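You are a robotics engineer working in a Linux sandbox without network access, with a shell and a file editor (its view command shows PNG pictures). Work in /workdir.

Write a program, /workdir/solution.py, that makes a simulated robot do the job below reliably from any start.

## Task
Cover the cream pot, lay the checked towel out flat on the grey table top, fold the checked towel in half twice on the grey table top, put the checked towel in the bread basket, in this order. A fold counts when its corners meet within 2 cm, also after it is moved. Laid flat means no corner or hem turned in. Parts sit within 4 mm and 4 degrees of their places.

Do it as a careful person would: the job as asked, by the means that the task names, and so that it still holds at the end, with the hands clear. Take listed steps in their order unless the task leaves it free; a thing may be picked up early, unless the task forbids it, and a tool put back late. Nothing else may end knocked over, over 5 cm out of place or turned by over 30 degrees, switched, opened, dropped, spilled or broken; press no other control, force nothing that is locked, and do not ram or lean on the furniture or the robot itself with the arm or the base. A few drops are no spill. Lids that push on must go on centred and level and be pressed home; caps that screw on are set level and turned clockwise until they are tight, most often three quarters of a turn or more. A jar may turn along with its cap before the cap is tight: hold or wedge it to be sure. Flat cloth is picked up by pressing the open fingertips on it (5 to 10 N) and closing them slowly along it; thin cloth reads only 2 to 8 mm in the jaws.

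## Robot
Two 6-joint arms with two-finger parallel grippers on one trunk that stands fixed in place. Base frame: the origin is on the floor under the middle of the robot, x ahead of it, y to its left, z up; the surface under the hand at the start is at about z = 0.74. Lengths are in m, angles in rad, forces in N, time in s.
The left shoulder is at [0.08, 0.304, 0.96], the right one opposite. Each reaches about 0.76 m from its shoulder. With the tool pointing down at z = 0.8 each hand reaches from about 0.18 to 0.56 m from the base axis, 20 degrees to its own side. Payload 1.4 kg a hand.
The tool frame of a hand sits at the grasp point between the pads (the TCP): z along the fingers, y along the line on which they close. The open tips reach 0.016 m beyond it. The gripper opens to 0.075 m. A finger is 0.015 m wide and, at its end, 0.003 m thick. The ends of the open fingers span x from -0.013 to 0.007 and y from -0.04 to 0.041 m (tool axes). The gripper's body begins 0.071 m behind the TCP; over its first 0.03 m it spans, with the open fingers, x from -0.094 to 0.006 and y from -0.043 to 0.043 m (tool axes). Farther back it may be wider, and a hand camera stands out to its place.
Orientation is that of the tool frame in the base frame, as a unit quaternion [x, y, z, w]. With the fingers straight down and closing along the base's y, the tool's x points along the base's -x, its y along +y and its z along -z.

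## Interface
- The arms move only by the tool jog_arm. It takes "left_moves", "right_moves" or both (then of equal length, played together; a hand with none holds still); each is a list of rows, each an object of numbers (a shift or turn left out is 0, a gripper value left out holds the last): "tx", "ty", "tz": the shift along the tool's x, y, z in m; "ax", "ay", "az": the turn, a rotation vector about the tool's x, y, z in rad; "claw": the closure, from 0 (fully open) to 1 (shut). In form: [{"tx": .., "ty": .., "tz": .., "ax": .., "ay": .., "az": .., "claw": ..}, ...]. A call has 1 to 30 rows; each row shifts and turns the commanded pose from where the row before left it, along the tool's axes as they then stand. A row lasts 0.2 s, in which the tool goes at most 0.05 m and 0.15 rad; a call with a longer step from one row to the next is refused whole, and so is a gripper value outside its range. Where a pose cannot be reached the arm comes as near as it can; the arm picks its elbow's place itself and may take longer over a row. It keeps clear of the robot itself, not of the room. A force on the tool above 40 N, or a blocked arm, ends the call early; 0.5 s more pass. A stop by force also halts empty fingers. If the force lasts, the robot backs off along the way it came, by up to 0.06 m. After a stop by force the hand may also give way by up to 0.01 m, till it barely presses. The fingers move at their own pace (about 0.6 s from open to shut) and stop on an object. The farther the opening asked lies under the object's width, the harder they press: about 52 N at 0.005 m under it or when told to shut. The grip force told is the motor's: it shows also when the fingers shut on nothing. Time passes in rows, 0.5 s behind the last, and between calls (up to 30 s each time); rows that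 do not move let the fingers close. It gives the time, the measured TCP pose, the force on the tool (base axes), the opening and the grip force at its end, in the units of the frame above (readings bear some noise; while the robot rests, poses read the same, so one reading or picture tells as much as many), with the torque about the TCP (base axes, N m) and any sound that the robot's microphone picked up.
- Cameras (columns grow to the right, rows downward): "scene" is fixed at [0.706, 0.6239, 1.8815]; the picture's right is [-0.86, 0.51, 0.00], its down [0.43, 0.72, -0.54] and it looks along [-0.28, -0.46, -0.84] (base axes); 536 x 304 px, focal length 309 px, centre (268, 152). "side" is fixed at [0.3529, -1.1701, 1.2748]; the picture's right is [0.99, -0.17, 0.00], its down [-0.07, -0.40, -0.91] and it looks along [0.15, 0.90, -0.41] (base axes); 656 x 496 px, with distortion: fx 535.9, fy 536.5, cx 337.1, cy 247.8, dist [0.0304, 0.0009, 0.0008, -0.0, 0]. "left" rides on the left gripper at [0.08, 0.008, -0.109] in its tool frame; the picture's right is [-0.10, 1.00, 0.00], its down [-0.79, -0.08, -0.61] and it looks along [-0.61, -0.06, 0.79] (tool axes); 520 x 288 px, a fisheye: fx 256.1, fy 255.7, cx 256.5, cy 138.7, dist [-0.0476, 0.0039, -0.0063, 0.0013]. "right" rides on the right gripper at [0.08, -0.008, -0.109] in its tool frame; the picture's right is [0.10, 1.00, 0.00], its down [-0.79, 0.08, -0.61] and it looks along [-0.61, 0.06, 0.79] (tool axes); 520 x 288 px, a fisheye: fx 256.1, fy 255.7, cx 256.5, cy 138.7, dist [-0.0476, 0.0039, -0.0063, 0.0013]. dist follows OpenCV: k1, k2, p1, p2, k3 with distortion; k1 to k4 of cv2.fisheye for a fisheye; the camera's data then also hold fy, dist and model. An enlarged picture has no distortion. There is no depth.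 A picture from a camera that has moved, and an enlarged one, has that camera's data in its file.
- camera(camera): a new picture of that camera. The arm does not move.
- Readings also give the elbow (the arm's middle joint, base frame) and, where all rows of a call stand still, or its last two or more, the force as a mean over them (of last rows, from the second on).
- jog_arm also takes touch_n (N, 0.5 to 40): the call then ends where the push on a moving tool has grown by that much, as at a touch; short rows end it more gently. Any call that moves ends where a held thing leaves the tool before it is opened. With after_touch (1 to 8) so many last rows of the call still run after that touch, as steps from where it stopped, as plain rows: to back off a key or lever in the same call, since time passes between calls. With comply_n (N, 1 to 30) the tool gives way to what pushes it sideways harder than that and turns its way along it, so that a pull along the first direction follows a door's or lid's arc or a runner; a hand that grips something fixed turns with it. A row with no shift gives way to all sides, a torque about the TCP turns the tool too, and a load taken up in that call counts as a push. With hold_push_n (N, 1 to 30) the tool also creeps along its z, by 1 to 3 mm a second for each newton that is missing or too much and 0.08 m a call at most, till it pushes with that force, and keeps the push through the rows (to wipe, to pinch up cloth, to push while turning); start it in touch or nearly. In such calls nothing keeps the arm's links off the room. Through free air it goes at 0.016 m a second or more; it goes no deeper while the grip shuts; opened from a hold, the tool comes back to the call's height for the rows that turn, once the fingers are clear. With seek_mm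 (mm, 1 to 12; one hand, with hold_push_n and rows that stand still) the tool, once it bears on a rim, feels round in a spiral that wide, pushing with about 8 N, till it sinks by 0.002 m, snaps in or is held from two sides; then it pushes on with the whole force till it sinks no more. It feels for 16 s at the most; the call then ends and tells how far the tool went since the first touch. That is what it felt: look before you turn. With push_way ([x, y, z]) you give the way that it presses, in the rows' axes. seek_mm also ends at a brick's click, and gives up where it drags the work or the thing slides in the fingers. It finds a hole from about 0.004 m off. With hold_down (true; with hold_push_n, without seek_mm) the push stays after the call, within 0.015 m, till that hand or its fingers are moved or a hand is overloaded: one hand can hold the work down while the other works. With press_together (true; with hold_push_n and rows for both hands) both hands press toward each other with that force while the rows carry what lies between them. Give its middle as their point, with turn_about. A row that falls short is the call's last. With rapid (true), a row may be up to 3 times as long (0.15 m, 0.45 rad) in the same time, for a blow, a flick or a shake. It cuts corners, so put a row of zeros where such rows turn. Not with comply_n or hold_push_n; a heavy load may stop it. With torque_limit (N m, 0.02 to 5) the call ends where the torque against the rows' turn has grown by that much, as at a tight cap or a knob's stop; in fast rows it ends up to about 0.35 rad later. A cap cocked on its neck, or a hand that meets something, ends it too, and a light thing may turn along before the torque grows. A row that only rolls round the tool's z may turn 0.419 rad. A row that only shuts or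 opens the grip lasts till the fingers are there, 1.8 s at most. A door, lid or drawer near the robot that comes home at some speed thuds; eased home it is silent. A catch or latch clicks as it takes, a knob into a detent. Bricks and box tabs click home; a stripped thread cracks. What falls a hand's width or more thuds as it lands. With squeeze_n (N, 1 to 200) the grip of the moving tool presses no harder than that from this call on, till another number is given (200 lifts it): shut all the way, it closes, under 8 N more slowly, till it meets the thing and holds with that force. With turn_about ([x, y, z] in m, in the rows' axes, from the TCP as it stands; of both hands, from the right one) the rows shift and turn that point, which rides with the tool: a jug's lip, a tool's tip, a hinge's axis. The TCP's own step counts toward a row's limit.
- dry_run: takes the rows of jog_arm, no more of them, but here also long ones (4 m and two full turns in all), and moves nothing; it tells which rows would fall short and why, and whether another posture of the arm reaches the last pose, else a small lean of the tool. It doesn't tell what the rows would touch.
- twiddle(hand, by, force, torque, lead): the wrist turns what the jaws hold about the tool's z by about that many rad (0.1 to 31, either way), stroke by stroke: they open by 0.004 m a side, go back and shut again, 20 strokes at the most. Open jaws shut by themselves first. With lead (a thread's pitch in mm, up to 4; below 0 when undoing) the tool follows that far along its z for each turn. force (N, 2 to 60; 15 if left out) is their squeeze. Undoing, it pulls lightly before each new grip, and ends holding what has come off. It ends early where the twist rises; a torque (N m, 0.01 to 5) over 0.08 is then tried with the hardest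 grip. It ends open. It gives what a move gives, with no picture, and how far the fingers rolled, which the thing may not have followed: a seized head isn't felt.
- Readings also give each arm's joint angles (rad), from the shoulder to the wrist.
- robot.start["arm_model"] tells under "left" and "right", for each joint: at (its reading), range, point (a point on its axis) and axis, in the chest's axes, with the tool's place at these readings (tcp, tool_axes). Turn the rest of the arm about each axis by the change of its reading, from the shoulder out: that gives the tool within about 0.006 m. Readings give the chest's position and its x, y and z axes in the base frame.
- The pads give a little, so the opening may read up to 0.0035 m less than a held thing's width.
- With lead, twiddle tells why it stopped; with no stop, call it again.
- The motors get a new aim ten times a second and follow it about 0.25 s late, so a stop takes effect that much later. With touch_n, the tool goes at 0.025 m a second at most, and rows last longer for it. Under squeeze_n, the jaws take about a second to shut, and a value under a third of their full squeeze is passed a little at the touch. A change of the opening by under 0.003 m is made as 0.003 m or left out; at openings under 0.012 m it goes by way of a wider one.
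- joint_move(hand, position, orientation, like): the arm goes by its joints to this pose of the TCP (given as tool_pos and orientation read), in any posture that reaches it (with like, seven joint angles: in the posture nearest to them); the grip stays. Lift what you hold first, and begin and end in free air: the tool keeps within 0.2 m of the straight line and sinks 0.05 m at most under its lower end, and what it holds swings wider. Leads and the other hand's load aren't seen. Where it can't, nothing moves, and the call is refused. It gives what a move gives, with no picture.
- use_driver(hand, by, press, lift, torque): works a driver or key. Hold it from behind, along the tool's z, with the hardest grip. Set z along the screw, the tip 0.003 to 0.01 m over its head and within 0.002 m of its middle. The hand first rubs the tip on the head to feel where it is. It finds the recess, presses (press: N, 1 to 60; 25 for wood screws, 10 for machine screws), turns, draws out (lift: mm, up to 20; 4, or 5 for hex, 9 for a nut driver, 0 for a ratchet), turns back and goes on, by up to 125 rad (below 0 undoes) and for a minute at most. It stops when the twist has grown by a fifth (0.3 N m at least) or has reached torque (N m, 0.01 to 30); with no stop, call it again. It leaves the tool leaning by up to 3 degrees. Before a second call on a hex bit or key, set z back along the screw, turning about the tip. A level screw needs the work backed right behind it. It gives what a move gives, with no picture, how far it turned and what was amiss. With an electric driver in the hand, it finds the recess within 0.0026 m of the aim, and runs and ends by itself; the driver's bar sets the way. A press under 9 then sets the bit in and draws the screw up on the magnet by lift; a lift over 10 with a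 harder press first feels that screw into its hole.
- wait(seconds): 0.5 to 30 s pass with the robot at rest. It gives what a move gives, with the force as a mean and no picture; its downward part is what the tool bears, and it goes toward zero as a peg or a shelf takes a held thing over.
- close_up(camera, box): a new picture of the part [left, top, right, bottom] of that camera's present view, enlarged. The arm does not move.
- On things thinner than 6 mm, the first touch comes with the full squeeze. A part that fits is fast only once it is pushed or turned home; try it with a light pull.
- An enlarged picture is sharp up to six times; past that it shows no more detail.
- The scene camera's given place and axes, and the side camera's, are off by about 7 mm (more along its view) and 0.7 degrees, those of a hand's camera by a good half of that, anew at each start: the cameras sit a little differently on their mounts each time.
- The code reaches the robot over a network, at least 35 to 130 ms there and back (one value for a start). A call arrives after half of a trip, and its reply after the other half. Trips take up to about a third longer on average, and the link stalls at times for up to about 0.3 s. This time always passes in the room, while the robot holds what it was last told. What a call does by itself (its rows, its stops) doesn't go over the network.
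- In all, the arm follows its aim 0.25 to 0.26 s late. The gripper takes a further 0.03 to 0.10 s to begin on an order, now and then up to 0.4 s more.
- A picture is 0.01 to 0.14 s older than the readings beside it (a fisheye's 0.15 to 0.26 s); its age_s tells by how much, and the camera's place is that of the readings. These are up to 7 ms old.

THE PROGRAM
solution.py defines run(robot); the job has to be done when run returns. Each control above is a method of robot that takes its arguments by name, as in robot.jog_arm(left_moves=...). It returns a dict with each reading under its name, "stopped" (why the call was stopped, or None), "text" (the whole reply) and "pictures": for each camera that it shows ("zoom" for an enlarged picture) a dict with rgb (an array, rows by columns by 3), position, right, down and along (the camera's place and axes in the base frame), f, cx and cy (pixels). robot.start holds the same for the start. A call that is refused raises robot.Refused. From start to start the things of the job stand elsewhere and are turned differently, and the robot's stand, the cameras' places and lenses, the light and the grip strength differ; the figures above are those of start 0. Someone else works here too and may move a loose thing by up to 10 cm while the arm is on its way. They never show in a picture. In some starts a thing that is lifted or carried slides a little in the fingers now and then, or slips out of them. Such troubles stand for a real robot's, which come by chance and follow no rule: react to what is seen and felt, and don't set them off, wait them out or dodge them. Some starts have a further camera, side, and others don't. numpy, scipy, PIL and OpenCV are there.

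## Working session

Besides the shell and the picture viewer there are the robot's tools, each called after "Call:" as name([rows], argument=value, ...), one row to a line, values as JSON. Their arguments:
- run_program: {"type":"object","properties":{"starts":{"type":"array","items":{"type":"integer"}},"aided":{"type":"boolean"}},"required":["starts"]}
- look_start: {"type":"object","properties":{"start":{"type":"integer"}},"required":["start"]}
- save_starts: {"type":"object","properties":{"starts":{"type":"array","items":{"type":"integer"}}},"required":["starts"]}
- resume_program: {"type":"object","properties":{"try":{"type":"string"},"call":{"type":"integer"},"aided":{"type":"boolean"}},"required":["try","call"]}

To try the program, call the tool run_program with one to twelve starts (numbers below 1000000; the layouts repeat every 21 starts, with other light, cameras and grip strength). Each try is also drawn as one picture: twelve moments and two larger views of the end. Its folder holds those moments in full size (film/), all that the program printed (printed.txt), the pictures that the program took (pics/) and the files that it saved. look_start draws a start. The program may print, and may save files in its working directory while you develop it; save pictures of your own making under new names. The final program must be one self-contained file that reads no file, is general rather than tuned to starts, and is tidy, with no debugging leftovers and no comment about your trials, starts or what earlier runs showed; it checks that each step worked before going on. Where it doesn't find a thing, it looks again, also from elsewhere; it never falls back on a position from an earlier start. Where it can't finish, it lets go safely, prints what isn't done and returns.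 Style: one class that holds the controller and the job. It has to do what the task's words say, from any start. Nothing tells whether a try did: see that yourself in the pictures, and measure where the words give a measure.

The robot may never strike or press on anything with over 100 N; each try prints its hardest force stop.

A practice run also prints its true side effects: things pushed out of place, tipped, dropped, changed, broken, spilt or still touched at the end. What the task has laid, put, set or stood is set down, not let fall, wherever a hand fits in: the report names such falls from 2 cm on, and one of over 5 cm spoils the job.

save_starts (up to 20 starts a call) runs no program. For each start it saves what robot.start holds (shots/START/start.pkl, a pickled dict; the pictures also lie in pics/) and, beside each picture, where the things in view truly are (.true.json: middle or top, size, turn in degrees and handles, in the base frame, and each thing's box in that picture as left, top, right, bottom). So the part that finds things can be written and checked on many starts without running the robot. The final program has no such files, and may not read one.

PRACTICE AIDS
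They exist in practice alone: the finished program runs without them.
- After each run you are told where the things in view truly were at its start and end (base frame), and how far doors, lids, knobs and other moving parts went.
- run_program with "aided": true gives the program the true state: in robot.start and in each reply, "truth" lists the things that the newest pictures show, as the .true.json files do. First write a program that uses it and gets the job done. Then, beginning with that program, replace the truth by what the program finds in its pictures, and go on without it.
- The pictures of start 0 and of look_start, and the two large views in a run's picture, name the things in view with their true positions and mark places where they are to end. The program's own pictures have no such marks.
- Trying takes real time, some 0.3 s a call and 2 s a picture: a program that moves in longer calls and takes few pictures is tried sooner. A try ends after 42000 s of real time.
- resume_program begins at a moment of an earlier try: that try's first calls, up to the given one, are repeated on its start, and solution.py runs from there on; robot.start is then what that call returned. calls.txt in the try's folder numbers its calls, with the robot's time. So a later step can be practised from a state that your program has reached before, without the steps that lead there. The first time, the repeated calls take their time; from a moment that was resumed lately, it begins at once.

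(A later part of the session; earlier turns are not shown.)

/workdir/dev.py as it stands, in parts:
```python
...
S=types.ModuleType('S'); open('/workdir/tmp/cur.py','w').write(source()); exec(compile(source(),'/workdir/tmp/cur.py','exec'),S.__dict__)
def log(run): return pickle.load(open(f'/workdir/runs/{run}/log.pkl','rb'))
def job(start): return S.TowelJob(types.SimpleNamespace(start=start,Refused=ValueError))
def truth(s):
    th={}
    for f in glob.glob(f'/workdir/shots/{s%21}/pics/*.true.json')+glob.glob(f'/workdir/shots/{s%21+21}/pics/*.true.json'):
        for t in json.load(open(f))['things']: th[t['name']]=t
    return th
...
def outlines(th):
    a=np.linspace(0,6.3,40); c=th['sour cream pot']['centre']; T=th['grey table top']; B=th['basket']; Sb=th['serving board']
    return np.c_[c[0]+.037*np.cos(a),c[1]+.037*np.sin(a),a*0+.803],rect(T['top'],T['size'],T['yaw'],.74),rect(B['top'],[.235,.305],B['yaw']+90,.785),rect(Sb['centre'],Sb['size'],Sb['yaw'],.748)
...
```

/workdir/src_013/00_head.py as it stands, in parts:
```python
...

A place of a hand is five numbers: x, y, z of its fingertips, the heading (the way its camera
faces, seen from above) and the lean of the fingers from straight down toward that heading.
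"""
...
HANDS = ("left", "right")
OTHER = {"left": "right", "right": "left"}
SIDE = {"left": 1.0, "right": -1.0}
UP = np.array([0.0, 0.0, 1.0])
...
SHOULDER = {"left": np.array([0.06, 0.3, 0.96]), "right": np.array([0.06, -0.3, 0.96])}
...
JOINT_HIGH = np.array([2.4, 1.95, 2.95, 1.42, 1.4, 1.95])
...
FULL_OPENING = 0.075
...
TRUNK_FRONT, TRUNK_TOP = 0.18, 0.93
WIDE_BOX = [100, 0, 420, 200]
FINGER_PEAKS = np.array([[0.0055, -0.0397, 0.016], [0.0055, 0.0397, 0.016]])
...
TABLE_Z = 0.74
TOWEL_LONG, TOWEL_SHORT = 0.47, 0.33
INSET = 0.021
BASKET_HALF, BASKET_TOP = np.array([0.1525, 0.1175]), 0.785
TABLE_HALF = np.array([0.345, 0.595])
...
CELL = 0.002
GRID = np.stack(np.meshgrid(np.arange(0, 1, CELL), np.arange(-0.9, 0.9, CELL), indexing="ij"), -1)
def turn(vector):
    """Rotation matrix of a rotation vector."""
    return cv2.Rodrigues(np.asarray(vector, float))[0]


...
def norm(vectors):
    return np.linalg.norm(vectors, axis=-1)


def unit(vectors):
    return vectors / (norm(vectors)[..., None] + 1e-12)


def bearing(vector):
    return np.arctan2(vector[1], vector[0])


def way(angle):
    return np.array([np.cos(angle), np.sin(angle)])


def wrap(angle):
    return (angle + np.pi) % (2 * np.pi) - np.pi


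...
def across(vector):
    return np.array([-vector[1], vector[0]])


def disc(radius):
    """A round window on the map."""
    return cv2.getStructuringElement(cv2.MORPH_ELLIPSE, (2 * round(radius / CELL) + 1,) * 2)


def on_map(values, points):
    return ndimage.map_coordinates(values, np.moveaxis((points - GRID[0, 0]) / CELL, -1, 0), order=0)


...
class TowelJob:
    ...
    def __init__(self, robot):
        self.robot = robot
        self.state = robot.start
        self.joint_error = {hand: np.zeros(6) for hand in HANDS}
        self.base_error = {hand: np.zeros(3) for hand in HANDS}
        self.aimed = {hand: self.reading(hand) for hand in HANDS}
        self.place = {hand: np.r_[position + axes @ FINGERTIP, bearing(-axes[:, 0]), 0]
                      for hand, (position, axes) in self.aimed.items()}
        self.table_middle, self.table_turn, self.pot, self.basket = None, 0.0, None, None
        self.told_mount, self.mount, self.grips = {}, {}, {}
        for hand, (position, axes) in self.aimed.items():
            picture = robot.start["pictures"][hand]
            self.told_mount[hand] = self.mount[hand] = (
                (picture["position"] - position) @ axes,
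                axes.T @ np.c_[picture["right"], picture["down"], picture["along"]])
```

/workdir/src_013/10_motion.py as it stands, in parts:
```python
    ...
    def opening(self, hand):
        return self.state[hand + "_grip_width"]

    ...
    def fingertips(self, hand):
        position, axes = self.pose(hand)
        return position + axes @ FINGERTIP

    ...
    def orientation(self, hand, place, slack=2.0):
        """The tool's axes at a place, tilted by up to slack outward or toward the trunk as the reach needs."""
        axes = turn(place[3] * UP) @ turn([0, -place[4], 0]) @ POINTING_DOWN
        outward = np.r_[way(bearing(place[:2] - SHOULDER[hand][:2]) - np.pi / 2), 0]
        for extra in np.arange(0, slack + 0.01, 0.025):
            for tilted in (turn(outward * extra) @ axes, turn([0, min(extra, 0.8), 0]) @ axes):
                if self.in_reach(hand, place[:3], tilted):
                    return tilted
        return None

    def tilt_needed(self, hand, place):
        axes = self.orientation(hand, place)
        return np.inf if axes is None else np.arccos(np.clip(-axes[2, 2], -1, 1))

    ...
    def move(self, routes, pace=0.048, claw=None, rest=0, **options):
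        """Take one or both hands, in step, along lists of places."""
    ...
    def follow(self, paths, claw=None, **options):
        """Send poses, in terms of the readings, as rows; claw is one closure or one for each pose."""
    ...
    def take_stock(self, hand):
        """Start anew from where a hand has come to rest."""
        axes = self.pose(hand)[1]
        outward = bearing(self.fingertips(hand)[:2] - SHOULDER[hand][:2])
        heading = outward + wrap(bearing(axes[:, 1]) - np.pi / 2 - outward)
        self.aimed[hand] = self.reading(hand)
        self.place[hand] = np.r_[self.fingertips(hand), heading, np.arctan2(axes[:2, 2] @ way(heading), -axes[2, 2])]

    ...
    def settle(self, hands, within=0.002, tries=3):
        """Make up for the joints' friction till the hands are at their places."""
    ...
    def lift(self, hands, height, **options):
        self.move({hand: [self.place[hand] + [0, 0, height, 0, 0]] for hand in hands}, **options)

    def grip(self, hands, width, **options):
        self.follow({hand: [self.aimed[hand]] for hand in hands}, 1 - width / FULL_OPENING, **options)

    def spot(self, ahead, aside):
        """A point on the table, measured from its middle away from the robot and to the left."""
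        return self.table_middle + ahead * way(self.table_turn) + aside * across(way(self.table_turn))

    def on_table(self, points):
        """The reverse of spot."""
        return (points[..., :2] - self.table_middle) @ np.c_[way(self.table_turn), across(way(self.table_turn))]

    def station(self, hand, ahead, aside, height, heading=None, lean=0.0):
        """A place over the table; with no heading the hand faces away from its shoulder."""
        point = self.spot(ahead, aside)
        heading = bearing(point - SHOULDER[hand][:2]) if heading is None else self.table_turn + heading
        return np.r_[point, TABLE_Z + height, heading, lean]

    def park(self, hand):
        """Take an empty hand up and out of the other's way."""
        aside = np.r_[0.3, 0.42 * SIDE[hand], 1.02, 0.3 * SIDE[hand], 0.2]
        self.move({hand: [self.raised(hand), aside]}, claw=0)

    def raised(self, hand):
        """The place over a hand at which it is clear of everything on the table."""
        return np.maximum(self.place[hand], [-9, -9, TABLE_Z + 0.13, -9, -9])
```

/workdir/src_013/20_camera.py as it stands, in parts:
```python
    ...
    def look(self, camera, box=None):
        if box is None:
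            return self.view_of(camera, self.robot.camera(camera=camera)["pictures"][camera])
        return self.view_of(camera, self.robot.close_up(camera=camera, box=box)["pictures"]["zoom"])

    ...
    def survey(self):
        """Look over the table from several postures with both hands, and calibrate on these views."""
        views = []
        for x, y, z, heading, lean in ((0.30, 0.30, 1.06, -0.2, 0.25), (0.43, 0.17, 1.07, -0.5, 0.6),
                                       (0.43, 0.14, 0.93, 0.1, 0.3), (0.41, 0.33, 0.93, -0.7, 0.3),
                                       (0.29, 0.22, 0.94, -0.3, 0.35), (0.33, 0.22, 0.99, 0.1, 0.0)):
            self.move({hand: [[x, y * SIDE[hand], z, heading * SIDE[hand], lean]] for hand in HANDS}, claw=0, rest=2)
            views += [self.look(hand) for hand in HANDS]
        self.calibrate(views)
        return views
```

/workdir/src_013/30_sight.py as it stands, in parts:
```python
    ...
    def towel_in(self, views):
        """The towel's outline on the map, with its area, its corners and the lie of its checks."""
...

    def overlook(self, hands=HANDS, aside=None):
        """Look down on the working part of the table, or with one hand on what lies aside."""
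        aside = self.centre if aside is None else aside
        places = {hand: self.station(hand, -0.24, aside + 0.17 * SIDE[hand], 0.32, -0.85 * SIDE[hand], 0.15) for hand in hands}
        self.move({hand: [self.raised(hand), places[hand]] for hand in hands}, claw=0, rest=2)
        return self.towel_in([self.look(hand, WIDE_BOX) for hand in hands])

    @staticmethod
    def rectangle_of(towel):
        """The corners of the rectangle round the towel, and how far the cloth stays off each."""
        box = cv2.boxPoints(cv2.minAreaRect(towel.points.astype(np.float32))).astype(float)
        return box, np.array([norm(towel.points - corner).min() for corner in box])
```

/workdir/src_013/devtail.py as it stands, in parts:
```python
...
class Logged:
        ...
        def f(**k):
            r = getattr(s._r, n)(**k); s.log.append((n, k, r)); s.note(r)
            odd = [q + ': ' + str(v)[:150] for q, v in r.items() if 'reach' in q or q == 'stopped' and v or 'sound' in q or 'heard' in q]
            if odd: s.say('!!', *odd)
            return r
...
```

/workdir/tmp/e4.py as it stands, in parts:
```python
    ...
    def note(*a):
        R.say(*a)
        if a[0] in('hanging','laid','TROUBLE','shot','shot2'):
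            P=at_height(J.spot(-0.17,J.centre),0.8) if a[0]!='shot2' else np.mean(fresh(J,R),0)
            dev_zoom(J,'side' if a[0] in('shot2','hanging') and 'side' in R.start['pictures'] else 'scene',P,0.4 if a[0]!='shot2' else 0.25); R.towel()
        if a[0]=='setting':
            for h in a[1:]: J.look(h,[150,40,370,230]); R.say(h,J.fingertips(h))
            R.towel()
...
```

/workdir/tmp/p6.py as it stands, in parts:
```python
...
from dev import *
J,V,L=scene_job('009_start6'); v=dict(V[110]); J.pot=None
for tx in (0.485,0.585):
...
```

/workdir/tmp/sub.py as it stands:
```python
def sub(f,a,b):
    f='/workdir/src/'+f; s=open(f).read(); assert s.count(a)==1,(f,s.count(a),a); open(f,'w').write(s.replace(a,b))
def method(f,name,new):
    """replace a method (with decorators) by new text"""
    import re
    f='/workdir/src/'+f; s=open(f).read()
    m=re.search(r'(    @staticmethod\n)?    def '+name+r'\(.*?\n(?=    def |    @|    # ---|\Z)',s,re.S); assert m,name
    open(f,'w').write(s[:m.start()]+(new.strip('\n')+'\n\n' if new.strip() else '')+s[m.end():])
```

View /workdir/tmp/m.png

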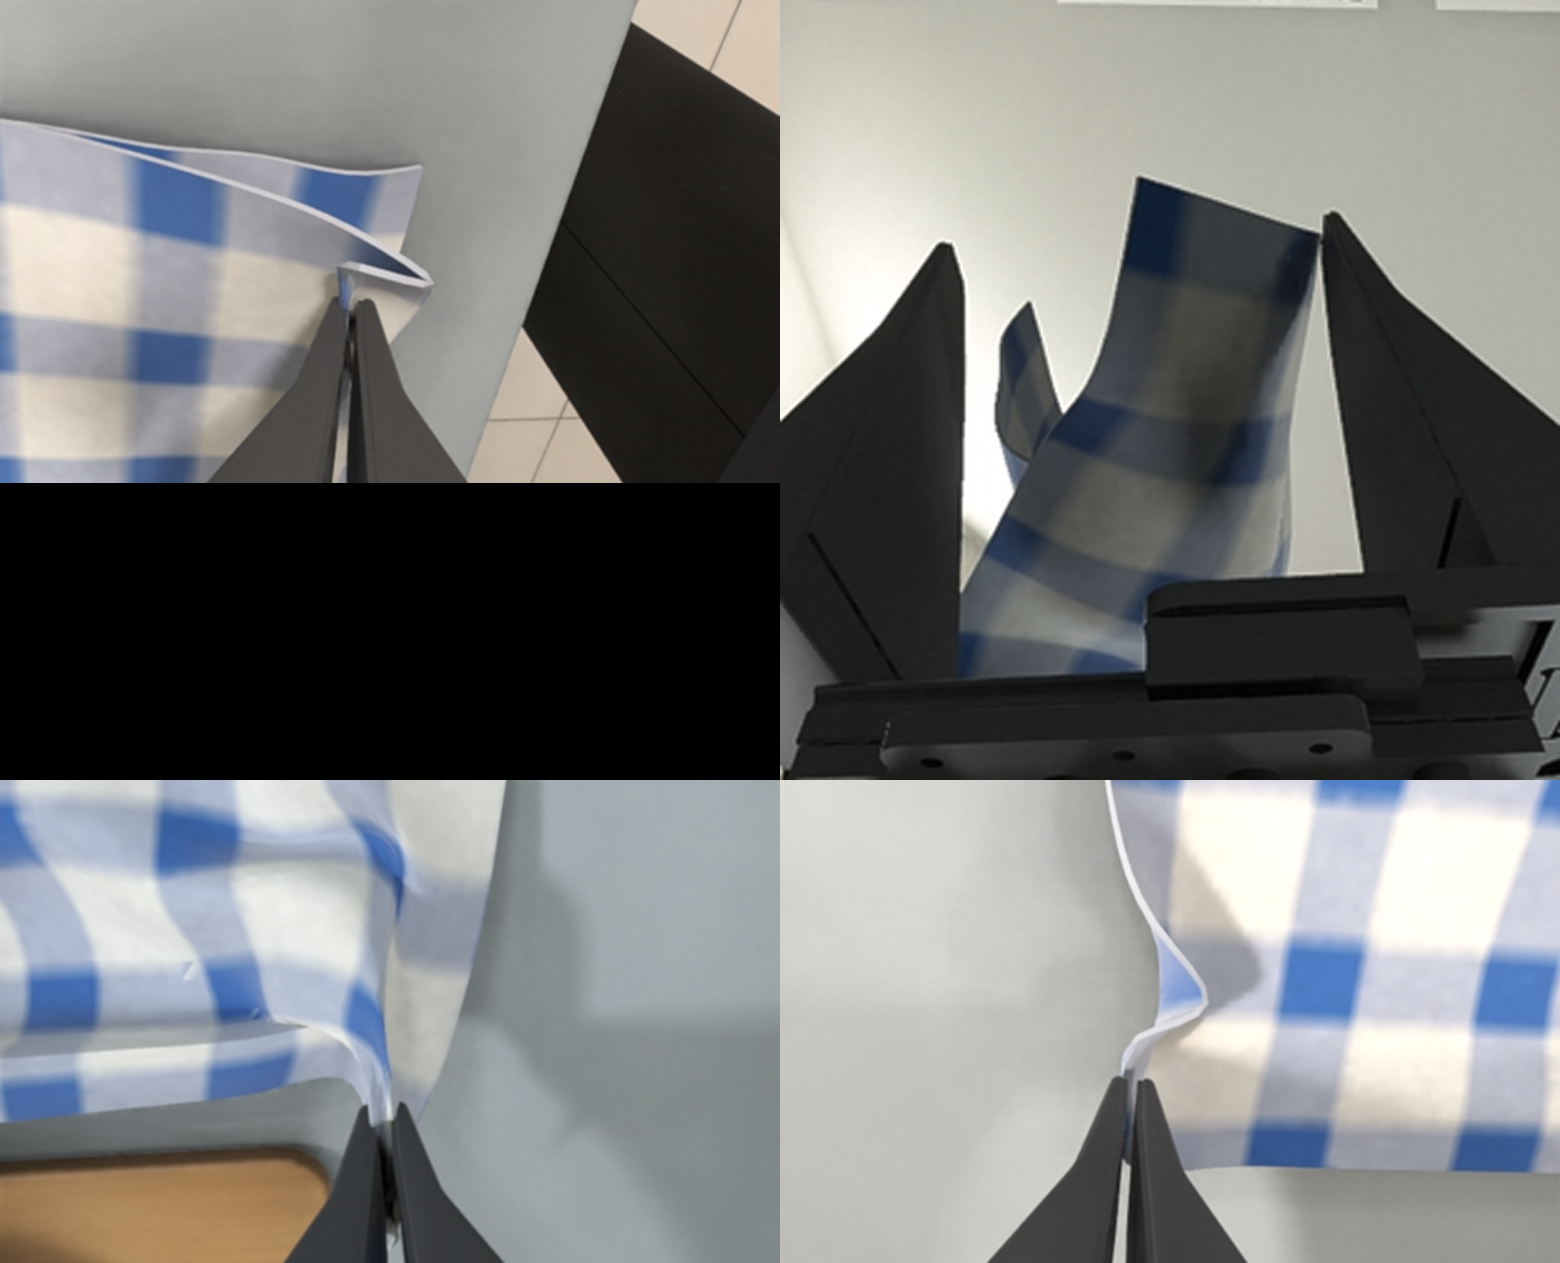

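```bash
cd /workdir; export OMP_NUM_THREADS=1
python3 - <<'E'
import sys; sys.path.insert(0,'tmp')
from sub import *
H='00_head.py'
sub(H,'''A place of a hand is five numbers: x, y, z of its fingertips, the heading (the way its camera
faces, seen from above) and the lean of the fingers from straight down toward that heading.''','''A place of a hand is six numbers: x, y, z of its fingertips, the heading (the way its camera
faces, seen from above) and the lean of the fingers toward that heading and to the left of it.''')
sub(H,'''def disc(radius):''','''def place_at(point, height, heading, lean=0.0, cant=0.0):
    """The place at some height over a point of the table."""
    return np.r_[point[:2], TABLE_Z + height, heading, lean, cant]


def shifted(place, step=(0, 0), rise=0.0):
    return place + np.r_[step, rise, 0, 0, 0]


def disc(radius):''')
sub(H,"bearing(-axes[:, 0]), 0]","bearing(-axes[:, 0]), 0, 0]")
sub(H,"self.told_mount, self.mount, self.grips = {}, {}, {}","self.told_mount, self.mount, self.backward, self.likeness = {}, {}, {}, {}")
sub(H,"WIDE_BOX = [100, 0, 420, 200]","WIDE_BOX = [90, 0, 430, 200]")
sub(H,"INSET = 0.021\n","INSET, RIDGE = 0.021, 0.033\n")
M='10_motion.py'
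sub(M,"turn([0, -place[4], 0])","turn([place[5], -place[4], 0])")
sub(M,"np.arctan2(axes[:2, 2] @ way(heading), -axes[2, 2])]","np.arctan2(axes[:2, 2] @ way(heading), -axes[2, 2]), 0]")
method(M,'lower','''
    def lower(self, steps, **options):
        """Take hands down by a step each in short rows, keeping what settling has made up."""
        shares = np.linspace(0, 1, int(max(map(norm, steps.values())) / 0.012) + 2)[1:]
        paths = {}
        for hand, step in steps.items():
            position, axes = self.aimed[hand]
            self.place[hand][:3] += step
            paths[hand] = [(position + share * step, axes) for share in shares]
        self.follow(paths, **options)
''')
sub(M,"[self.place[hand] + [0, 0, height, 0, 0]]","[shifted(self.place[hand], rise=height)]")
sub(M,"return np.r_[point, TABLE_Z + height, heading, lean]","return place_at(point, height, heading, lean)")
sub(M,"aside = np.r_[0.3, 0.42 * SIDE[hand], 1.02, 0.3 * SIDE[hand], 0.2]","aside = place_at([0.3, 0.42 * SIDE[hand]], 0.28, 0.3 * SIDE[hand], 0.2)")
sub(M,"return np.maximum(self.place[hand], [-9, -9, TABLE_Z + 0.13, -9, -9])","return shifted(self.place[hand], rise=max(TABLE_Z + 0.13 - self.place[hand][2], 0))")
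sub('20_camera.py',"heading * SIDE[hand], lean]]","heading * SIDE[hand], lean, 0]]")
method('30_sight.py','overlook','''
    def overlook(self, hands=HANDS, aside=None):
        """Look across the working part of the table, each hand from its own side."""
        aside = self.centre if aside is None else aside
        places = {hand: self.station(hand, -0.19, aside + 0.22 * SIDE[hand], 0.3, -1.4 * SIDE[hand]) for hand in hands}
        self.move({hand: [self.raised(hand), places[hand]] for hand in hands}, claw=0, rest=2)
        return self.towel_in([self.look(hand, WIDE_BOX) for hand in hands])
''')
E
cat > src/40_towel.py <<'E'
    # ------------------------------------------------------------------ handling cloth

    def grasp_place(self, hand, point, along, leeway=1.2):
        """The place on the table whose jaws close most nearly across a direction, with little lean; None if out of reach."""
        outward = bearing(point - SHOULDER[hand][:2])
        choices = []
        for offset, flip, lean in itertools.product(np.arange(-12, 13) * 0.1, (0, np.pi), np.arange(-12, 19) * 0.05):
            roll = wrap(bearing(along) + flip + offset - outward)
            cost = 2 * abs(offset) + 0.7 * abs(lean) + 0.1 * abs(roll) + max(abs(roll) - 1.6, 0)
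            if abs(offset) <= leeway and abs(roll) < JOINT_HIGH[5] + 0.3:
                choices.append((cost, outward + roll, lean))
        for _, heading, lean in sorted(choices):
            if all(self.orientation(hand, place_at(point, height, heading, lean), 0) is not None for height in (-0.035, 0.04)):
                return place_at(point, 0, heading, lean)
        return None

    def pinch(self, places, width=FULL_OPENING, draw=(0, 0), press=7, rise=0.05):
        """Press the open fingertips on the table at their places, shut them and lift. Tells whether they caught cloth.

        While the jaws shut, the hand may be drawn along their line, so that one finger stays and the other sweeps.
        """
        if any(place is None for place in places.values()):
            raise RuntimeError("the towel lies out of reach")
        closure = 1 - width / FULL_OPENING
        self.move({hand: [self.raised(hand), shifted(place, rise=0.11), shifted(place, rise=0.02)] for hand, place in places.items()}, claw=closure)
        self.settle(places, 0.0025, 2)
        # The soft arm slides outward as it presses, so it aims a little toward its shoulder.
        self.lower({hand: np.r_[0.005 * unit(SHOULDER[hand][:2] - place[:2]), -0.023 - press / 1000] for hand, place in places.items()})
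        shares = np.r_[0, 0, np.linspace(0.2, 1, 5), 1] if np.any(draw) else np.array([0, 0, 1, 1])
        paths = {hand: [(self.aimed[hand][0] + share * np.r_[draw, 0], self.aimed[hand][1]) for share in shares[1:]] for hand in places}
        claws = closure + (1 - closure) * (shares[:-1] if np.any(draw) else np.array([0, 0, 1]))
        down = np.mean([-UP @ self.aimed[hand][1] for hand in places], 0)
        self.follow(paths, claws, hold_push_n=press, push_way=unit(down).tolist())
        for hand in places:
            self.place[hand][:2] += draw
        try:
            self.move({hand: [shifted(place, draw, rise)] for hand, place in places.items()}, pace=0.02)
        except RuntimeError:
            return False
        self.note("pinched", {hand: round(self.opening(hand), 4) for hand in places})
        return all(map(self.holds, places))

    def holds(self, hand):
        return 0.0011 < self.opening(hand) < 0.025

    def check_hold(self, hands):
        if not all(map(self.holds, hands)):
            raise RuntimeError("the towel has slipped from the jaws")

    def take_corner(self, hand, corner):
        """Look at a corner from close by and pinch it."""
        for inset in (INSET, 0.024, 0.03):
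            place = self.grasp_place(hand, corner.tip + inset * corner.inward, corner.inward)
            if place is None:
                break
            self.move({hand: [self.raised(hand), shifted(place, rise=0.13)]}, claw=0, rest=2)
            found = [seen for seen in self.towel_in([self.look(hand, WIDE_BOX)]).corners if norm(seen.tip - corner.tip) < 0.05]
            corner = min(found, key=lambda seen: norm(seen.tip - corner.tip), default=corner)
            self.note("corner", hand, corner.tip, round(corner.likeness, 2))
            if self.pinch({hand: self.grasp_place(hand, corner.tip + inset * corner.inward, corner.inward)}, 2 * inset + 0.01):
                self.backward[hand], self.likeness[hand] = corner.inward @ way(self.place[hand][3]) < 0, corner.likeness
                return
        raise RuntimeError("the jaws do not catch the corner")

    def take_hem(self, hem):
        """Pinch both corners of a hem, the first giving slack for the second."""
        first = max(HANDS, key=lambda hand: norm(hem.corners[hand].tip - SHOULDER[hand][:2]))
        second = OTHER[first]
        self.take_corner(first, hem.corners[first])
        self.move({first: [shifted(self.place[first], 0.025 * unit(hem.corners[second].tip - hem.corners[first].tip), -0.02)]})
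        self.take_corner(second, hem.corners[second])
        self.check_hold(HANDS)

    def let_go(self, hands, gap=0.045):
        """Open the jaws and draw the fingers back off the cloth."""
        self.settle(hands, 0.004, 1)
        self.note("setting", *hands)
        self.grip(hands, gap)
        backs = {hand: -0.045 * self.orientation(hand, self.place[hand])[:, 2] for hand in hands}
        self.move({hand: [shifted(self.place[hand], back[:2], back[2] + rise) for rise in (0, 0.06)] for hand, back in backs.items()}, pace=0.025)

    def recover(self):
        """After a setback: set down on the table what the hands hold, and take them clear."""
        holding = [hand for hand in HANDS if self.holds(hand)]
        for hand in HANDS:
            if hand not in holding:
                self.park(hand)
        for hand in holding:
            ahead, aside = np.clip(self.on_table(self.place[hand]), [-0.2, self.centre - 0.2], [-0.14, self.centre + 0.2])
            self.move({hand: [self.raised(hand), self.station(hand, ahead, aside, 0.03)]})
            self.let_go([hand], 0.06)
            self.park(hand)

    # ------------------------------------------------------------------ laying the towel out flat

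    def span_places(self, ahead, centre, height, apart, trailing=0.0):
        """Places of both hands with the towel between them; its corners point inward, or by an angle toward the robot."""
        places = {}
        for hand in HANDS:
            place = self.station(hand, ahead, centre + apart / 2 * SIDE[hand], height)
            heading = self.table_turn + SIDE[hand] * (np.pi * self.backward[hand] - np.pi / 2 - trailing)
            place[3] += np.clip(heading - place[3], -1.6, 1.6)
            places[hand] = place
        return places

    def stretch(self):
        """Hang the towel between the hands and draw them apart till it is taut. Returns how far apart they are."""
        def distance():
            return norm(self.fingertips("left") - self.fingertips("right"))

        def carry(places, **options):
            self.move({hand: [place] for hand, place in places.items()}, **options)

        centre = min(self.centre, self.on_table(np.array([0.4, 0.1]))[1])
        apart = max(distance() - 0.02, 0.26)
        ends = self.span_places(-0.13, centre, 0.38, apart)
        middle = (self.place["left"][:2] + self.place["right"][:2] + ends["left"][:2] + ends["right"][:2]) / 4
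        line = unit(unit(self.place["left"][:2] - self.place["right"][:2]) + across(way(self.table_turn)))
        self.move({hand: [place_at(middle + apart / 2 * SIDE[hand] * line, 0.24, (self.place[hand][3] + ends[hand][3]) / 2), ends[hand]]
                   for hand in HANDS}, pace=0.04)
        for attempt in range(5):
            before = distance()
            try:
                carry(self.span_places(-0.13, centre, 0.38, 0.6), pace=0.012, touch_n=9)
                break
            except RuntimeError:
                self.check_hold(HANDS)
            pull = (np.array(self.state["right_force"]) - self.state["left_force"])[:2] @ across(way(self.table_turn))
            self.note("stretched", round(distance(), 3), round(pull, 1))
            if pull > 4.5 or attempt and distance() < before + 0.008:
                break
        return distance()

    def lay(self, centre, apart, trailing, course):
        """Carry the towel, hanging between both hands, through (ahead, height) pairs."""
        steps = [self.span_places(ahead, centre, height, apart, trailing * min(index, 2) / 2) for index, (ahead, height) in enumerate(course)]
        self.move({hand: [steps[0][hand]] for hand in HANDS}, pace=0.035, rest=3)
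        self.check_hold(HANDS)
        self.note("hanging")
        self.move({hand: [step[hand] for step in steps[1:]] for hand in HANDS}, pace=0.028, rest=1)
        self.check_hold(HANDS)

    def draw_out(self, towel, hand):
        """Pinch the heap, draw it out along the table, and take its tail with the other hand."""
        other = OTHER[hand]
        self.park(other)
        middle = towel.points.mean(0)
        depth = ndimage.distance_transform_edt(towel.mask)[towel.mask] * CELL
        points = towel.points[depth > min(0.04, 0.8 * depth.max())]
        for aside in (0.1, -0.1, 0):
            point = points[norm(points - middle - [0, aside * SIDE[hand]]).argmin()]
            if self.pinch({hand: self.grasp_place(hand, point, point - SHOULDER[hand][:2])}):
                break
        self.check_hold([hand])
        self.backward[hand], self.likeness[hand] = False, -1
        tail = np.clip(self.on_table(np.array([0.4, -0.16 * SIDE[hand]]))[1], self.basket_edge + 0.06, 0.54)
        head = np.clip(tail + 0.5 * SIDE[hand], self.basket_edge + 0.06, 0.55)
        self.move({hand: [shifted(self.place[hand], rise=0.3), self.station(hand, -0.16, tail, 0.5)]}, rest=2)
        self.move({hand: [self.station(hand, -0.17, head - 0.08 * SIDE[hand], 0.14), self.station(hand, -0.17, head, 0.1)]}, pace=0.04)
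        self.check_hold([hand])
        towel = self.overlook([other], tail + 0.17 * SIDE[hand])
        self.note("shot", "tail")
        tip = towel.points[(self.on_table(towel.points)[:, 1] * SIDE[other]).argmax()]
        inward = unit(towel.points[norm(towel.points - tip) < 0.04].mean(0) - tip)
        self.take_corner(other, SimpleNamespace(tip=tip, inward=inward, likeness=0))

    def walk(self, anchor, apart):
        """Trail the towel toward the robot, let go with one hand and take with it a corner next to the one still held."""
        free = anchor if self.likeness[anchor] < 0.4 else OTHER[anchor]
        centre = self.on_table(np.array([0.4, 0.0]))[1] + SIDE[anchor] * (0.07 - apart / 2)
        centre = np.clip(centre, self.basket_edge + 0.05 + apart / 2, 0.565 - apart / 2)
        length = np.interp(apart, [0.32, 0.42, 0.52], [0.45, 0.35, 0.29])
        start = 0.04 if centre + apart / 2 < 0.22 or self.table_middle[0] < 0.5 else -0.02
        start, end = min(start, self.on_table(np.array([0.57, 0]))[0]), max(-0.3, self.on_table(np.array([0.24, 0]))[0])
        self.lay(centre, apart - 0.015, -0.4, [(start, length + 0.03), (start - 0.1, length - 0.04), (end, max(length - 0.26, 0.05)), (end + 0.01, 0.045)])
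        self.let_go([free])
        towel = self.overlook([free], centre + SIDE[free] * (apart / 2 - 0.3))
        self.note("shot", "walk", free)
        held, choices = self.fingertips(OTHER[free])[:2], []
        for corner in towel.corners:
            span, angle = norm(held - corner.tip), bearing(held - corner.tip) - bearing(corner.inward)
            if span > 0.15 and self.on_table(corner.tip)[0] > end + 0.07:
                choices.append((corner.likeness - 0.4 * np.cos(4 * angle) + 1.5 * min(span, 0.45), corner))
        self.note("choices", [(round(score, 2), corner.tip, round(corner.likeness, 2)) for score, corner in choices])
        for _, corner in sorted(choices, key=lambda choice: -choice[0]):
            if self.grasp_place(free, corner.tip + INSET * corner.inward, corner.inward, 0.8) is not None:
                if norm(held - corner.tip) < 0.3:
                    self.move({OTHER[free]: [shifted(self.place[OTHER[free]], [0.01, -0.1 * SIDE[free]], 0.03)]})
                return self.take_corner(free, corner)
        raise RuntimeError("no corner of the towel shows")

    def open_up(self, towel):
        """From a heap to both corners of a long hem. Returns how far apart the hands hold them."""
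        anchor = "left" if self.table_middle[1] < -0.3 else "right"
        self.draw_out(towel, OTHER[anchor])
        for _ in range(6):
            apart = self.stretch()
            if abs(apart - TOWEL_LONG + 0.035) < 0.035 and min(self.likeness.values()) > 0.3:
                break
            self.walk(anchor, apart)
        else:
            apart = self.stretch()
        return apart

    def long_hems(self, towel):
        """Pairs of corners between which a long hem lies on top, the likeliest first."""
        hems = []
        for pair in itertools.combinations(towel.corners, 2):
            left, right = sorted(pair, key=lambda corner: -self.on_table(corner.tip)[1])
            length, along = norm(left.tip - right.tip), unit(left.tip - right.tip)
            inward = across(along) * np.sign(across(along) @ (left.inward + right.inward))
            strip = np.linspace(left.tip - 0.04 * along, right.tip + 0.04 * along, 30) + 0.025 * inward
            aligned = (on_map(towel.weave * towel.mask, strip) * np.exp(-4j * bearing(along))).real.mean()
            score = aligned - 4 * abs(length - TOWEL_LONG) + 0.15 * (left.likeness + right.likeness)
            if TOWEL_LONG - 0.11 < length < TOWEL_LONG + 0.025 and abs(along @ way(self.table_turn)) < 0.85:
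                hems.append(SimpleNamespace(score=score, corners={"left": left, "right": right}, far=inward @ way(self.table_turn) < 0))
        return sorted(hems, key=lambda hem: -hem.score)

    def spread(self, apart, away):
        """Lay the towel out from the long hem that is held, away from the robot or toward it."""
        apart -= 0.008
        if away:
            start = max(self.on_table(np.array([0.2, 0.0]))[0], -0.385)
            drop = 0.27 if start < -0.37 else 0.32
            self.lay(self.centre, apart, 0.75, [(start + 0.01, 0.36), (start, drop), (start + 0.08, drop - 0.035), (-0.08, 0.07), (-0.033, 0.03)])
        else:
            end = max(self.on_table(np.array([0.18, 0.0]))[0], -0.318)
            self.lay(self.centre, apart, -0.75, [(0.0, 0.36), (0.0, 0.325), (-0.09, 0.285), (end + 0.05, 0.07), (end, 0.03)])
        self.let_go(HANDS)

    def is_flat(self, towel):
        box, gaps = self.rectangle_of(towel)
        sides = np.sort(norm(box[1:3] - box[:2]))
        self.note("flat?", round(towel.area, 3), sides, gaps, self.on_table(box)[:, 0])
        return towel.area > 0.96 and gaps.max() < 0.02 and (abs(sides - [TOWEL_SHORT, TOWEL_LONG]) < 0.022).all()

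E
cat > src/50_fold.py <<'E'
    # ------------------------------------------------------------------ folding the towel and putting it away

    def frame_of(self, towel):
        """The middle of the rectangle round the towel, and the steps from there to its far and its left side."""
        box = self.rectangle_of(towel)[0]
        ahead, aside = sorted((box[1:3] - box[:2]) / 2, key=lambda step: -abs(unit(step) @ way(self.table_turn)))
        return box.mean(0), ahead * np.sign(ahead @ way(self.table_turn)), aside * np.sign(aside @ across(way(self.table_turn)))

    def trail_course(self, end, heading, travel, length, floor, slant):
        """The places by which cloth that hangs by a length is trailed out, with the fingers slanting back at last."""
        tilt = -slant * unit(travel) @ np.c_[way(heading), across(way(heading))]
        slide = max(1 - 0.8 * length / norm(travel), 0.25)
        return [place_at(end - back * travel, floor + height, heading, *(share * tilt))
                for back, height, share in ((1, length + 0.04, 0), (1, length + 0.015, 0), (1 - slide, length - 0.03, 0.3), (0.12, 0.045, 0.9), (0, 0.022, 1))]

    def trail(self, courses, gap=0.035):
        """Lift the cloth clear of the table, trail it out along its course and let it go."""
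        self.move({hand: [np.r_[self.place[hand][:2], course[0][2], self.place[hand][3:]]] for hand, course in courses.items()}, pace=0.03)
        self.note("shot2", "lifted")
        self.move({hand: course[:1] for hand, course in courses.items()}, pace=0.03, rest=4)
        self.check_hold(courses)
        self.note("shot2", "hangs")
        self.move({hand: course[1:] for hand, course in courses.items()}, pace=0.02, rest=1)
        self.check_hold(courses)
        self.note("shot2", "down")
        self.let_go(courses, gap)

    def fold_lengthwise(self, towel, press, slant):
        """Pinch up the middle of both short hems and trail the two halves out, one on the other."""
        middle, ahead, aside = self.frame_of(towel)
        places = {}
        for hand in HANDS:
            hem = towel.points[(towel.points - middle) @ unit(aside) * SIDE[hand] > norm(aside) - 0.05]
            level = np.percentile((hem - middle) @ unit(ahead), [3, 97]).mean()
            edge = ((hem[abs((hem - middle) @ unit(ahead) - level) < 0.02] - middle) @ unit(aside) * SIDE[hand]).max()
            places[hand] = self.grasp_place(hand, middle + level * unit(ahead) + (edge - 0.015) * SIDE[hand] * unit(aside), aside, 0.15)
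        if not self.pinch(places, press=press, rise=0.025):
            raise RuntimeError("the jaws do not catch the short hems")
        self.note("shot2", "ridge")
        apart = norm(self.fingertips("left") - self.fingertips("right"))
        end = max(-0.26, self.on_table(np.array([0.29, 0.0]))[0])
        centre = np.clip(self.on_table(np.array([0.4, 0.0]))[1], self.basket_edge + 0.29, 0.33)
        self.trail({hand: self.trail_course(self.spot(end, centre + apart / 2 * SIDE[hand]), self.table_turn + np.pi / 2 * np.sign(self.place[hand][3] - self.table_turn),
                                            (end + 0.03) * way(self.table_turn), TOWEL_SHORT / 2 - RIDGE, 0, slant) for hand in HANDS})
        return centre

    def fold_across(self, towel, depths, press, slant):
        """Pinch up the middle of the strip and trail both its ends out to the left. Returns where the creases cross."""
        middle, ahead, aside = self.frame_of(towel)
        crease = middle + unit(ahead) * ((towel.points[abs((towel.points - middle) @ unit(aside)) < 0.03] - middle) @ unit(ahead)).min()
        hand = "right" if middle[1] < 0.01 else "left"
        self.park(OTHER[hand])
        for depth in depths:
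            if not self.pinch({hand: self.grasp_place(hand, crease + depth * unit(ahead), ahead, 0.15)}, press=press, rise=0.03):
                raise RuntimeError("the jaws do not catch the strip")
            self.note("shot2", "ridge")
            if depth != depths[-1]:
                self.grip([hand], 0.05)
        length = np.hypot(TOWEL_LONG / 2, TOWEL_SHORT - 4 * depth if depth > 0.04 else TOWEL_SHORT / 2) - RIDGE
        length = min(length, 0.25)
        aside = max(self.basket_edge + 0.09, self.on_table(np.array([0.4, -0.08 if hand == "left" else -0.15]))[1])
        end = self.spot(max(-0.18, self.on_table(np.array([0.33, 0.0]))[0]), aside)
        self.trail({hand: self.trail_course(end, self.table_turn, -0.32 * across(way(self.table_turn)), length, 0.002, slant)})
        return end - 0.04 * way(self.table_turn)

    def put_in_basket(self, towel, closed, kind, slant):
        """Carry the folded towel to the basket and trail it out along its floor."""
        middle, *steps = self.frame_of(towel)
        short, long = (step * np.sign(step @ (closed - middle)) for step in sorted(steps, key=norm))
        edge = middle + kind[0] * long + kind[1] * short
        inward = -unit(kind[0] * unit(long) + kind[1] * unit(short))
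        strip = towel.points[abs((towel.points - edge) @ across(inward)) < 0.012]
        edge = edge + inward * ((strip - edge) @ inward).min()
        self.park("left")
        if all(kind):
            caught = self.pinch({"right": self.grasp_place("right", edge + 0.028 * inward, inward)}, 0.07)
        else:
            caught = self.pinch({"right": self.grasp_place("right", edge + 0.03 * inward, across(inward), 0.35)}, draw=0.0375 * inward)
        if not caught:
            raise RuntimeError("the jaws do not catch the folded towel")
        held, heading = self.place["right"][:2] - middle, self.place["right"][3]
        length = norm(edge - middle) + norm(held)
        courses = []
        for spin in wrap(self.basket[2] + np.array([0, np.pi]) - bearing(long)):
            offset = (turn(spin * UP) @ np.r_[held, 0])[:2]
            if abs(heading + spin - bearing(self.basket[:2] - SHOULDER["right"][:2])) < 2.3:
                courses.append(self.trail_course(self.basket[:2] + offset + 0.012 * unit(offset), heading + spin, (length + 0.04) * unit(offset), length, 0.008, slant))
        course = min(courses, key=lambda course: max(self.tilt_needed("right", place) for place in course))
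        course[0][2] += 0.04
        self.trail({"right": course})
        self.park("right")
E
cat > tmp/k2.py <<'E'
"""kinematic walk-through of the stations with a fake robot"""
import sys,traceback; sys.path.insert(0,'.')
from dev import *
L=log('009_start6'); N=types.SimpleNamespace
for s in map(int,sys.argv[1:]) if sys.argv[1:] else (0,1,2,4,6,12,13,14,15):
    J=job(L[0][2]); th=truth(s); T=th['grey table top']; B=th['basket']; J.table_middle=np.array(T['top'][:2]); J.pot=np.r_[J.spot(.05,.305),.775]
    J.basket=np.r_[B['top'][:2],np.radians(B['yaw']+90)]; a=J.basket[2]; J.basket_edge=J.on_table(J.basket)[1]+abs(np.sin(a))*0.15+np.cos(a)*0.1175; J.centre=np.clip(-T['top'][1],0.26,0.345)
    J.follow=lambda *a,**k:None; J.settle=lambda *a,**k:None; J.holds=lambda h:True; J.note=lambda *a:None; J.look=lambda *a:None; J.fingertips=lambda h:J.place[h][:3].copy()
    C=lambda x,y,a:N(tip=J.spot(x,y),inward=S.way(a),likeness=1)
    def rectangle(x0,x1,y0,y1):
        T_=J.on_table(S.GRID); m=(T_[...,0]>x0)&(T_[...,0]<x1)&(T_[...,1]>y0)&(T_[...,1]<y1)
        return N(mask=m,points=S.GRID[m],weave=m*1j,corners=[C(x1,y1,-2.36),C(x1,y0,2.36),C(x0,y1,-.78),C(x0,y0,.78)])
    c=J.centre; flat=rectangle(-.338,-.008,c-.235,c+.235); bad=[]; A='left' if T['top'][1]<-.3 else 'right'; y0=-T['top'][1]
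    def t(name,seen,f):
        J.towel_in=lambda v:seen() if callable(seen) else seen; J.place={h:S.place_at([0.3,.22*S.SIDE[h]],.28,0) for h in S.HANDS}
        try: return f()
        except (RuntimeError,ValueError) as e:
            fr=[q.name for q in traceback.extract_tb(e.__traceback__)][2:]; bad.append(f'{name}/{"/".join(q for q in fr if q not in("move","<listcomp>","command"))}: {str(e)[4:].replace(" hand cannot reach","")}')
    heap=rectangle(-.24,-.06,.35,.53); t('look',flat,lambda:J.overlook()); t('heaplook',heap,lambda:J.overlook(['left'],.38))
    def tail():
        y=J.on_table(J.place[S.OTHER[A]])[1]; return rectangle(-.19,-.15,*sorted((y,y+S.SIDE[A]*.33)))
    t('draw',tail,lambda:(J.draw_out(heap,S.OTHER[A]),J.stretch()))
    for apart in (.3,.44,.53):
      for bw in (0,1):
        def seen():
            x,y=J.on_table(J.place[A]); r=rectangle(x,x+.24,*sorted((y,y-S.SIDE[A]*apart))); 
            if not hasattr(seen,'r'): r.corners=r.corners[1:2] if A=='right' else r.corners[:1]; seen.r=r
            return seen.r
        J.backward={h:bw for h in S.HANDS}; J.likeness={h:1 for h in S.HANDS}
        t(f'walk{apart},{bw}',seen,lambda:(J.walk(A,apart),J.stretch()))
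    near=rectangle(max(-.338,.19-T['top'][0]),-.008,c-.235,c+.235)
    for far in (0,1): t(f'spread{far}',near,lambda:(J.take_hem(N(corners=dict(zip(S.HANDS,near.corners[2-2*far:])))),J.stretch(),J.spread(.445,far)))
    for bw in (0,1): J.backward={h:bw for h in S.HANDS}; t(f'away{bw}',near,lambda:J.spread(.445,1))
    c1=t('fold1',flat,lambda:J.fold_lengthwise(flat,7,.6)) or c; x0=max(-.26,.29-T['top'][0])-.03; strip=rectangle(x0,x0+.165,c1-.235,c1+.235); t('look1',strip,lambda:J.overlook(aside=c1))
    for d in ((.015,),(.08,)): e=t(f'fold2{d}',strip,lambda:J.fold_across(strip,d,7,.6))
    if e is not None:
        x,y=J.on_table(e); pk=rectangle(x-.04,x+.125,y-.03,y+.205); t('look2',pk,lambda:J.overlook(aside=y+.1))
        for k in ((-1,-1),(1,1),(1,0),(0,-1)): t(f'basket{k}',pk,lambda:J.put_in_basket(pk,e,k,.4))
    print(s,T['top'][:2],*bad,sep='\n    ',flush=True)
E
time python3 tmp/k2.py
```

```text
0
    [0.485, -0.025]
    heaplook/overlook: left [0.3  0.57 1.04]
1
    [0.585, -0.225]
    spread1/spread/lay: left [0.21 0.25 1.1 ]
    away0/spread/lay: left [0.21 0.25 1.1 ]
    away1/spread/lay: left [0.21 0.25 1.1 ]
2
    [0.635, -0.175]
4
    [0.535, -0.375]
    spread1/spread/lay: right [ 0.21 -0.25  1.1 ]
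    away0/spread/lay: right [ 0.21 -0.25  1.1 ]
    away1/spread/lay: right [ 0.21 -0.25  1.1 ]
6
    [0.585, -0.125]
    spread1/spread/lay: left [0.21 0.35 1.1 ]
    away0/spread/lay: left [0.21 0.35 1.1 ]
    away1/spread/lay: left [0.21 0.35 1.1 ]
12
    [0.535, -0.075]
13
    [0.535, -0.175]
    spread1/spread/lay: left [0.21 0.3  1.1 ]
    away0/spread/lay: left [0.22 0.3  1.09]
    away1/spread/lay: left [0.22 0.3  1.09]
14
    [0.585, -0.025]
    heaplook/overlook: left [0.39 0.57 1.04]
15
    [0.485, -0.125]
    spread1/spread/lay: left [0.21 0.35 1.1 ]
    away0/spread/lay: left [0.21 0.35 1.1 ]
    away1/spread/lay: left [0.21 0.35 1.1 ]
    basket(-1, -1)/put_in_basket/trail: right [ 0.19 -0.26  1.09]
real	0m48.958s
user	0m48.218s
sys	0m0.439s
```

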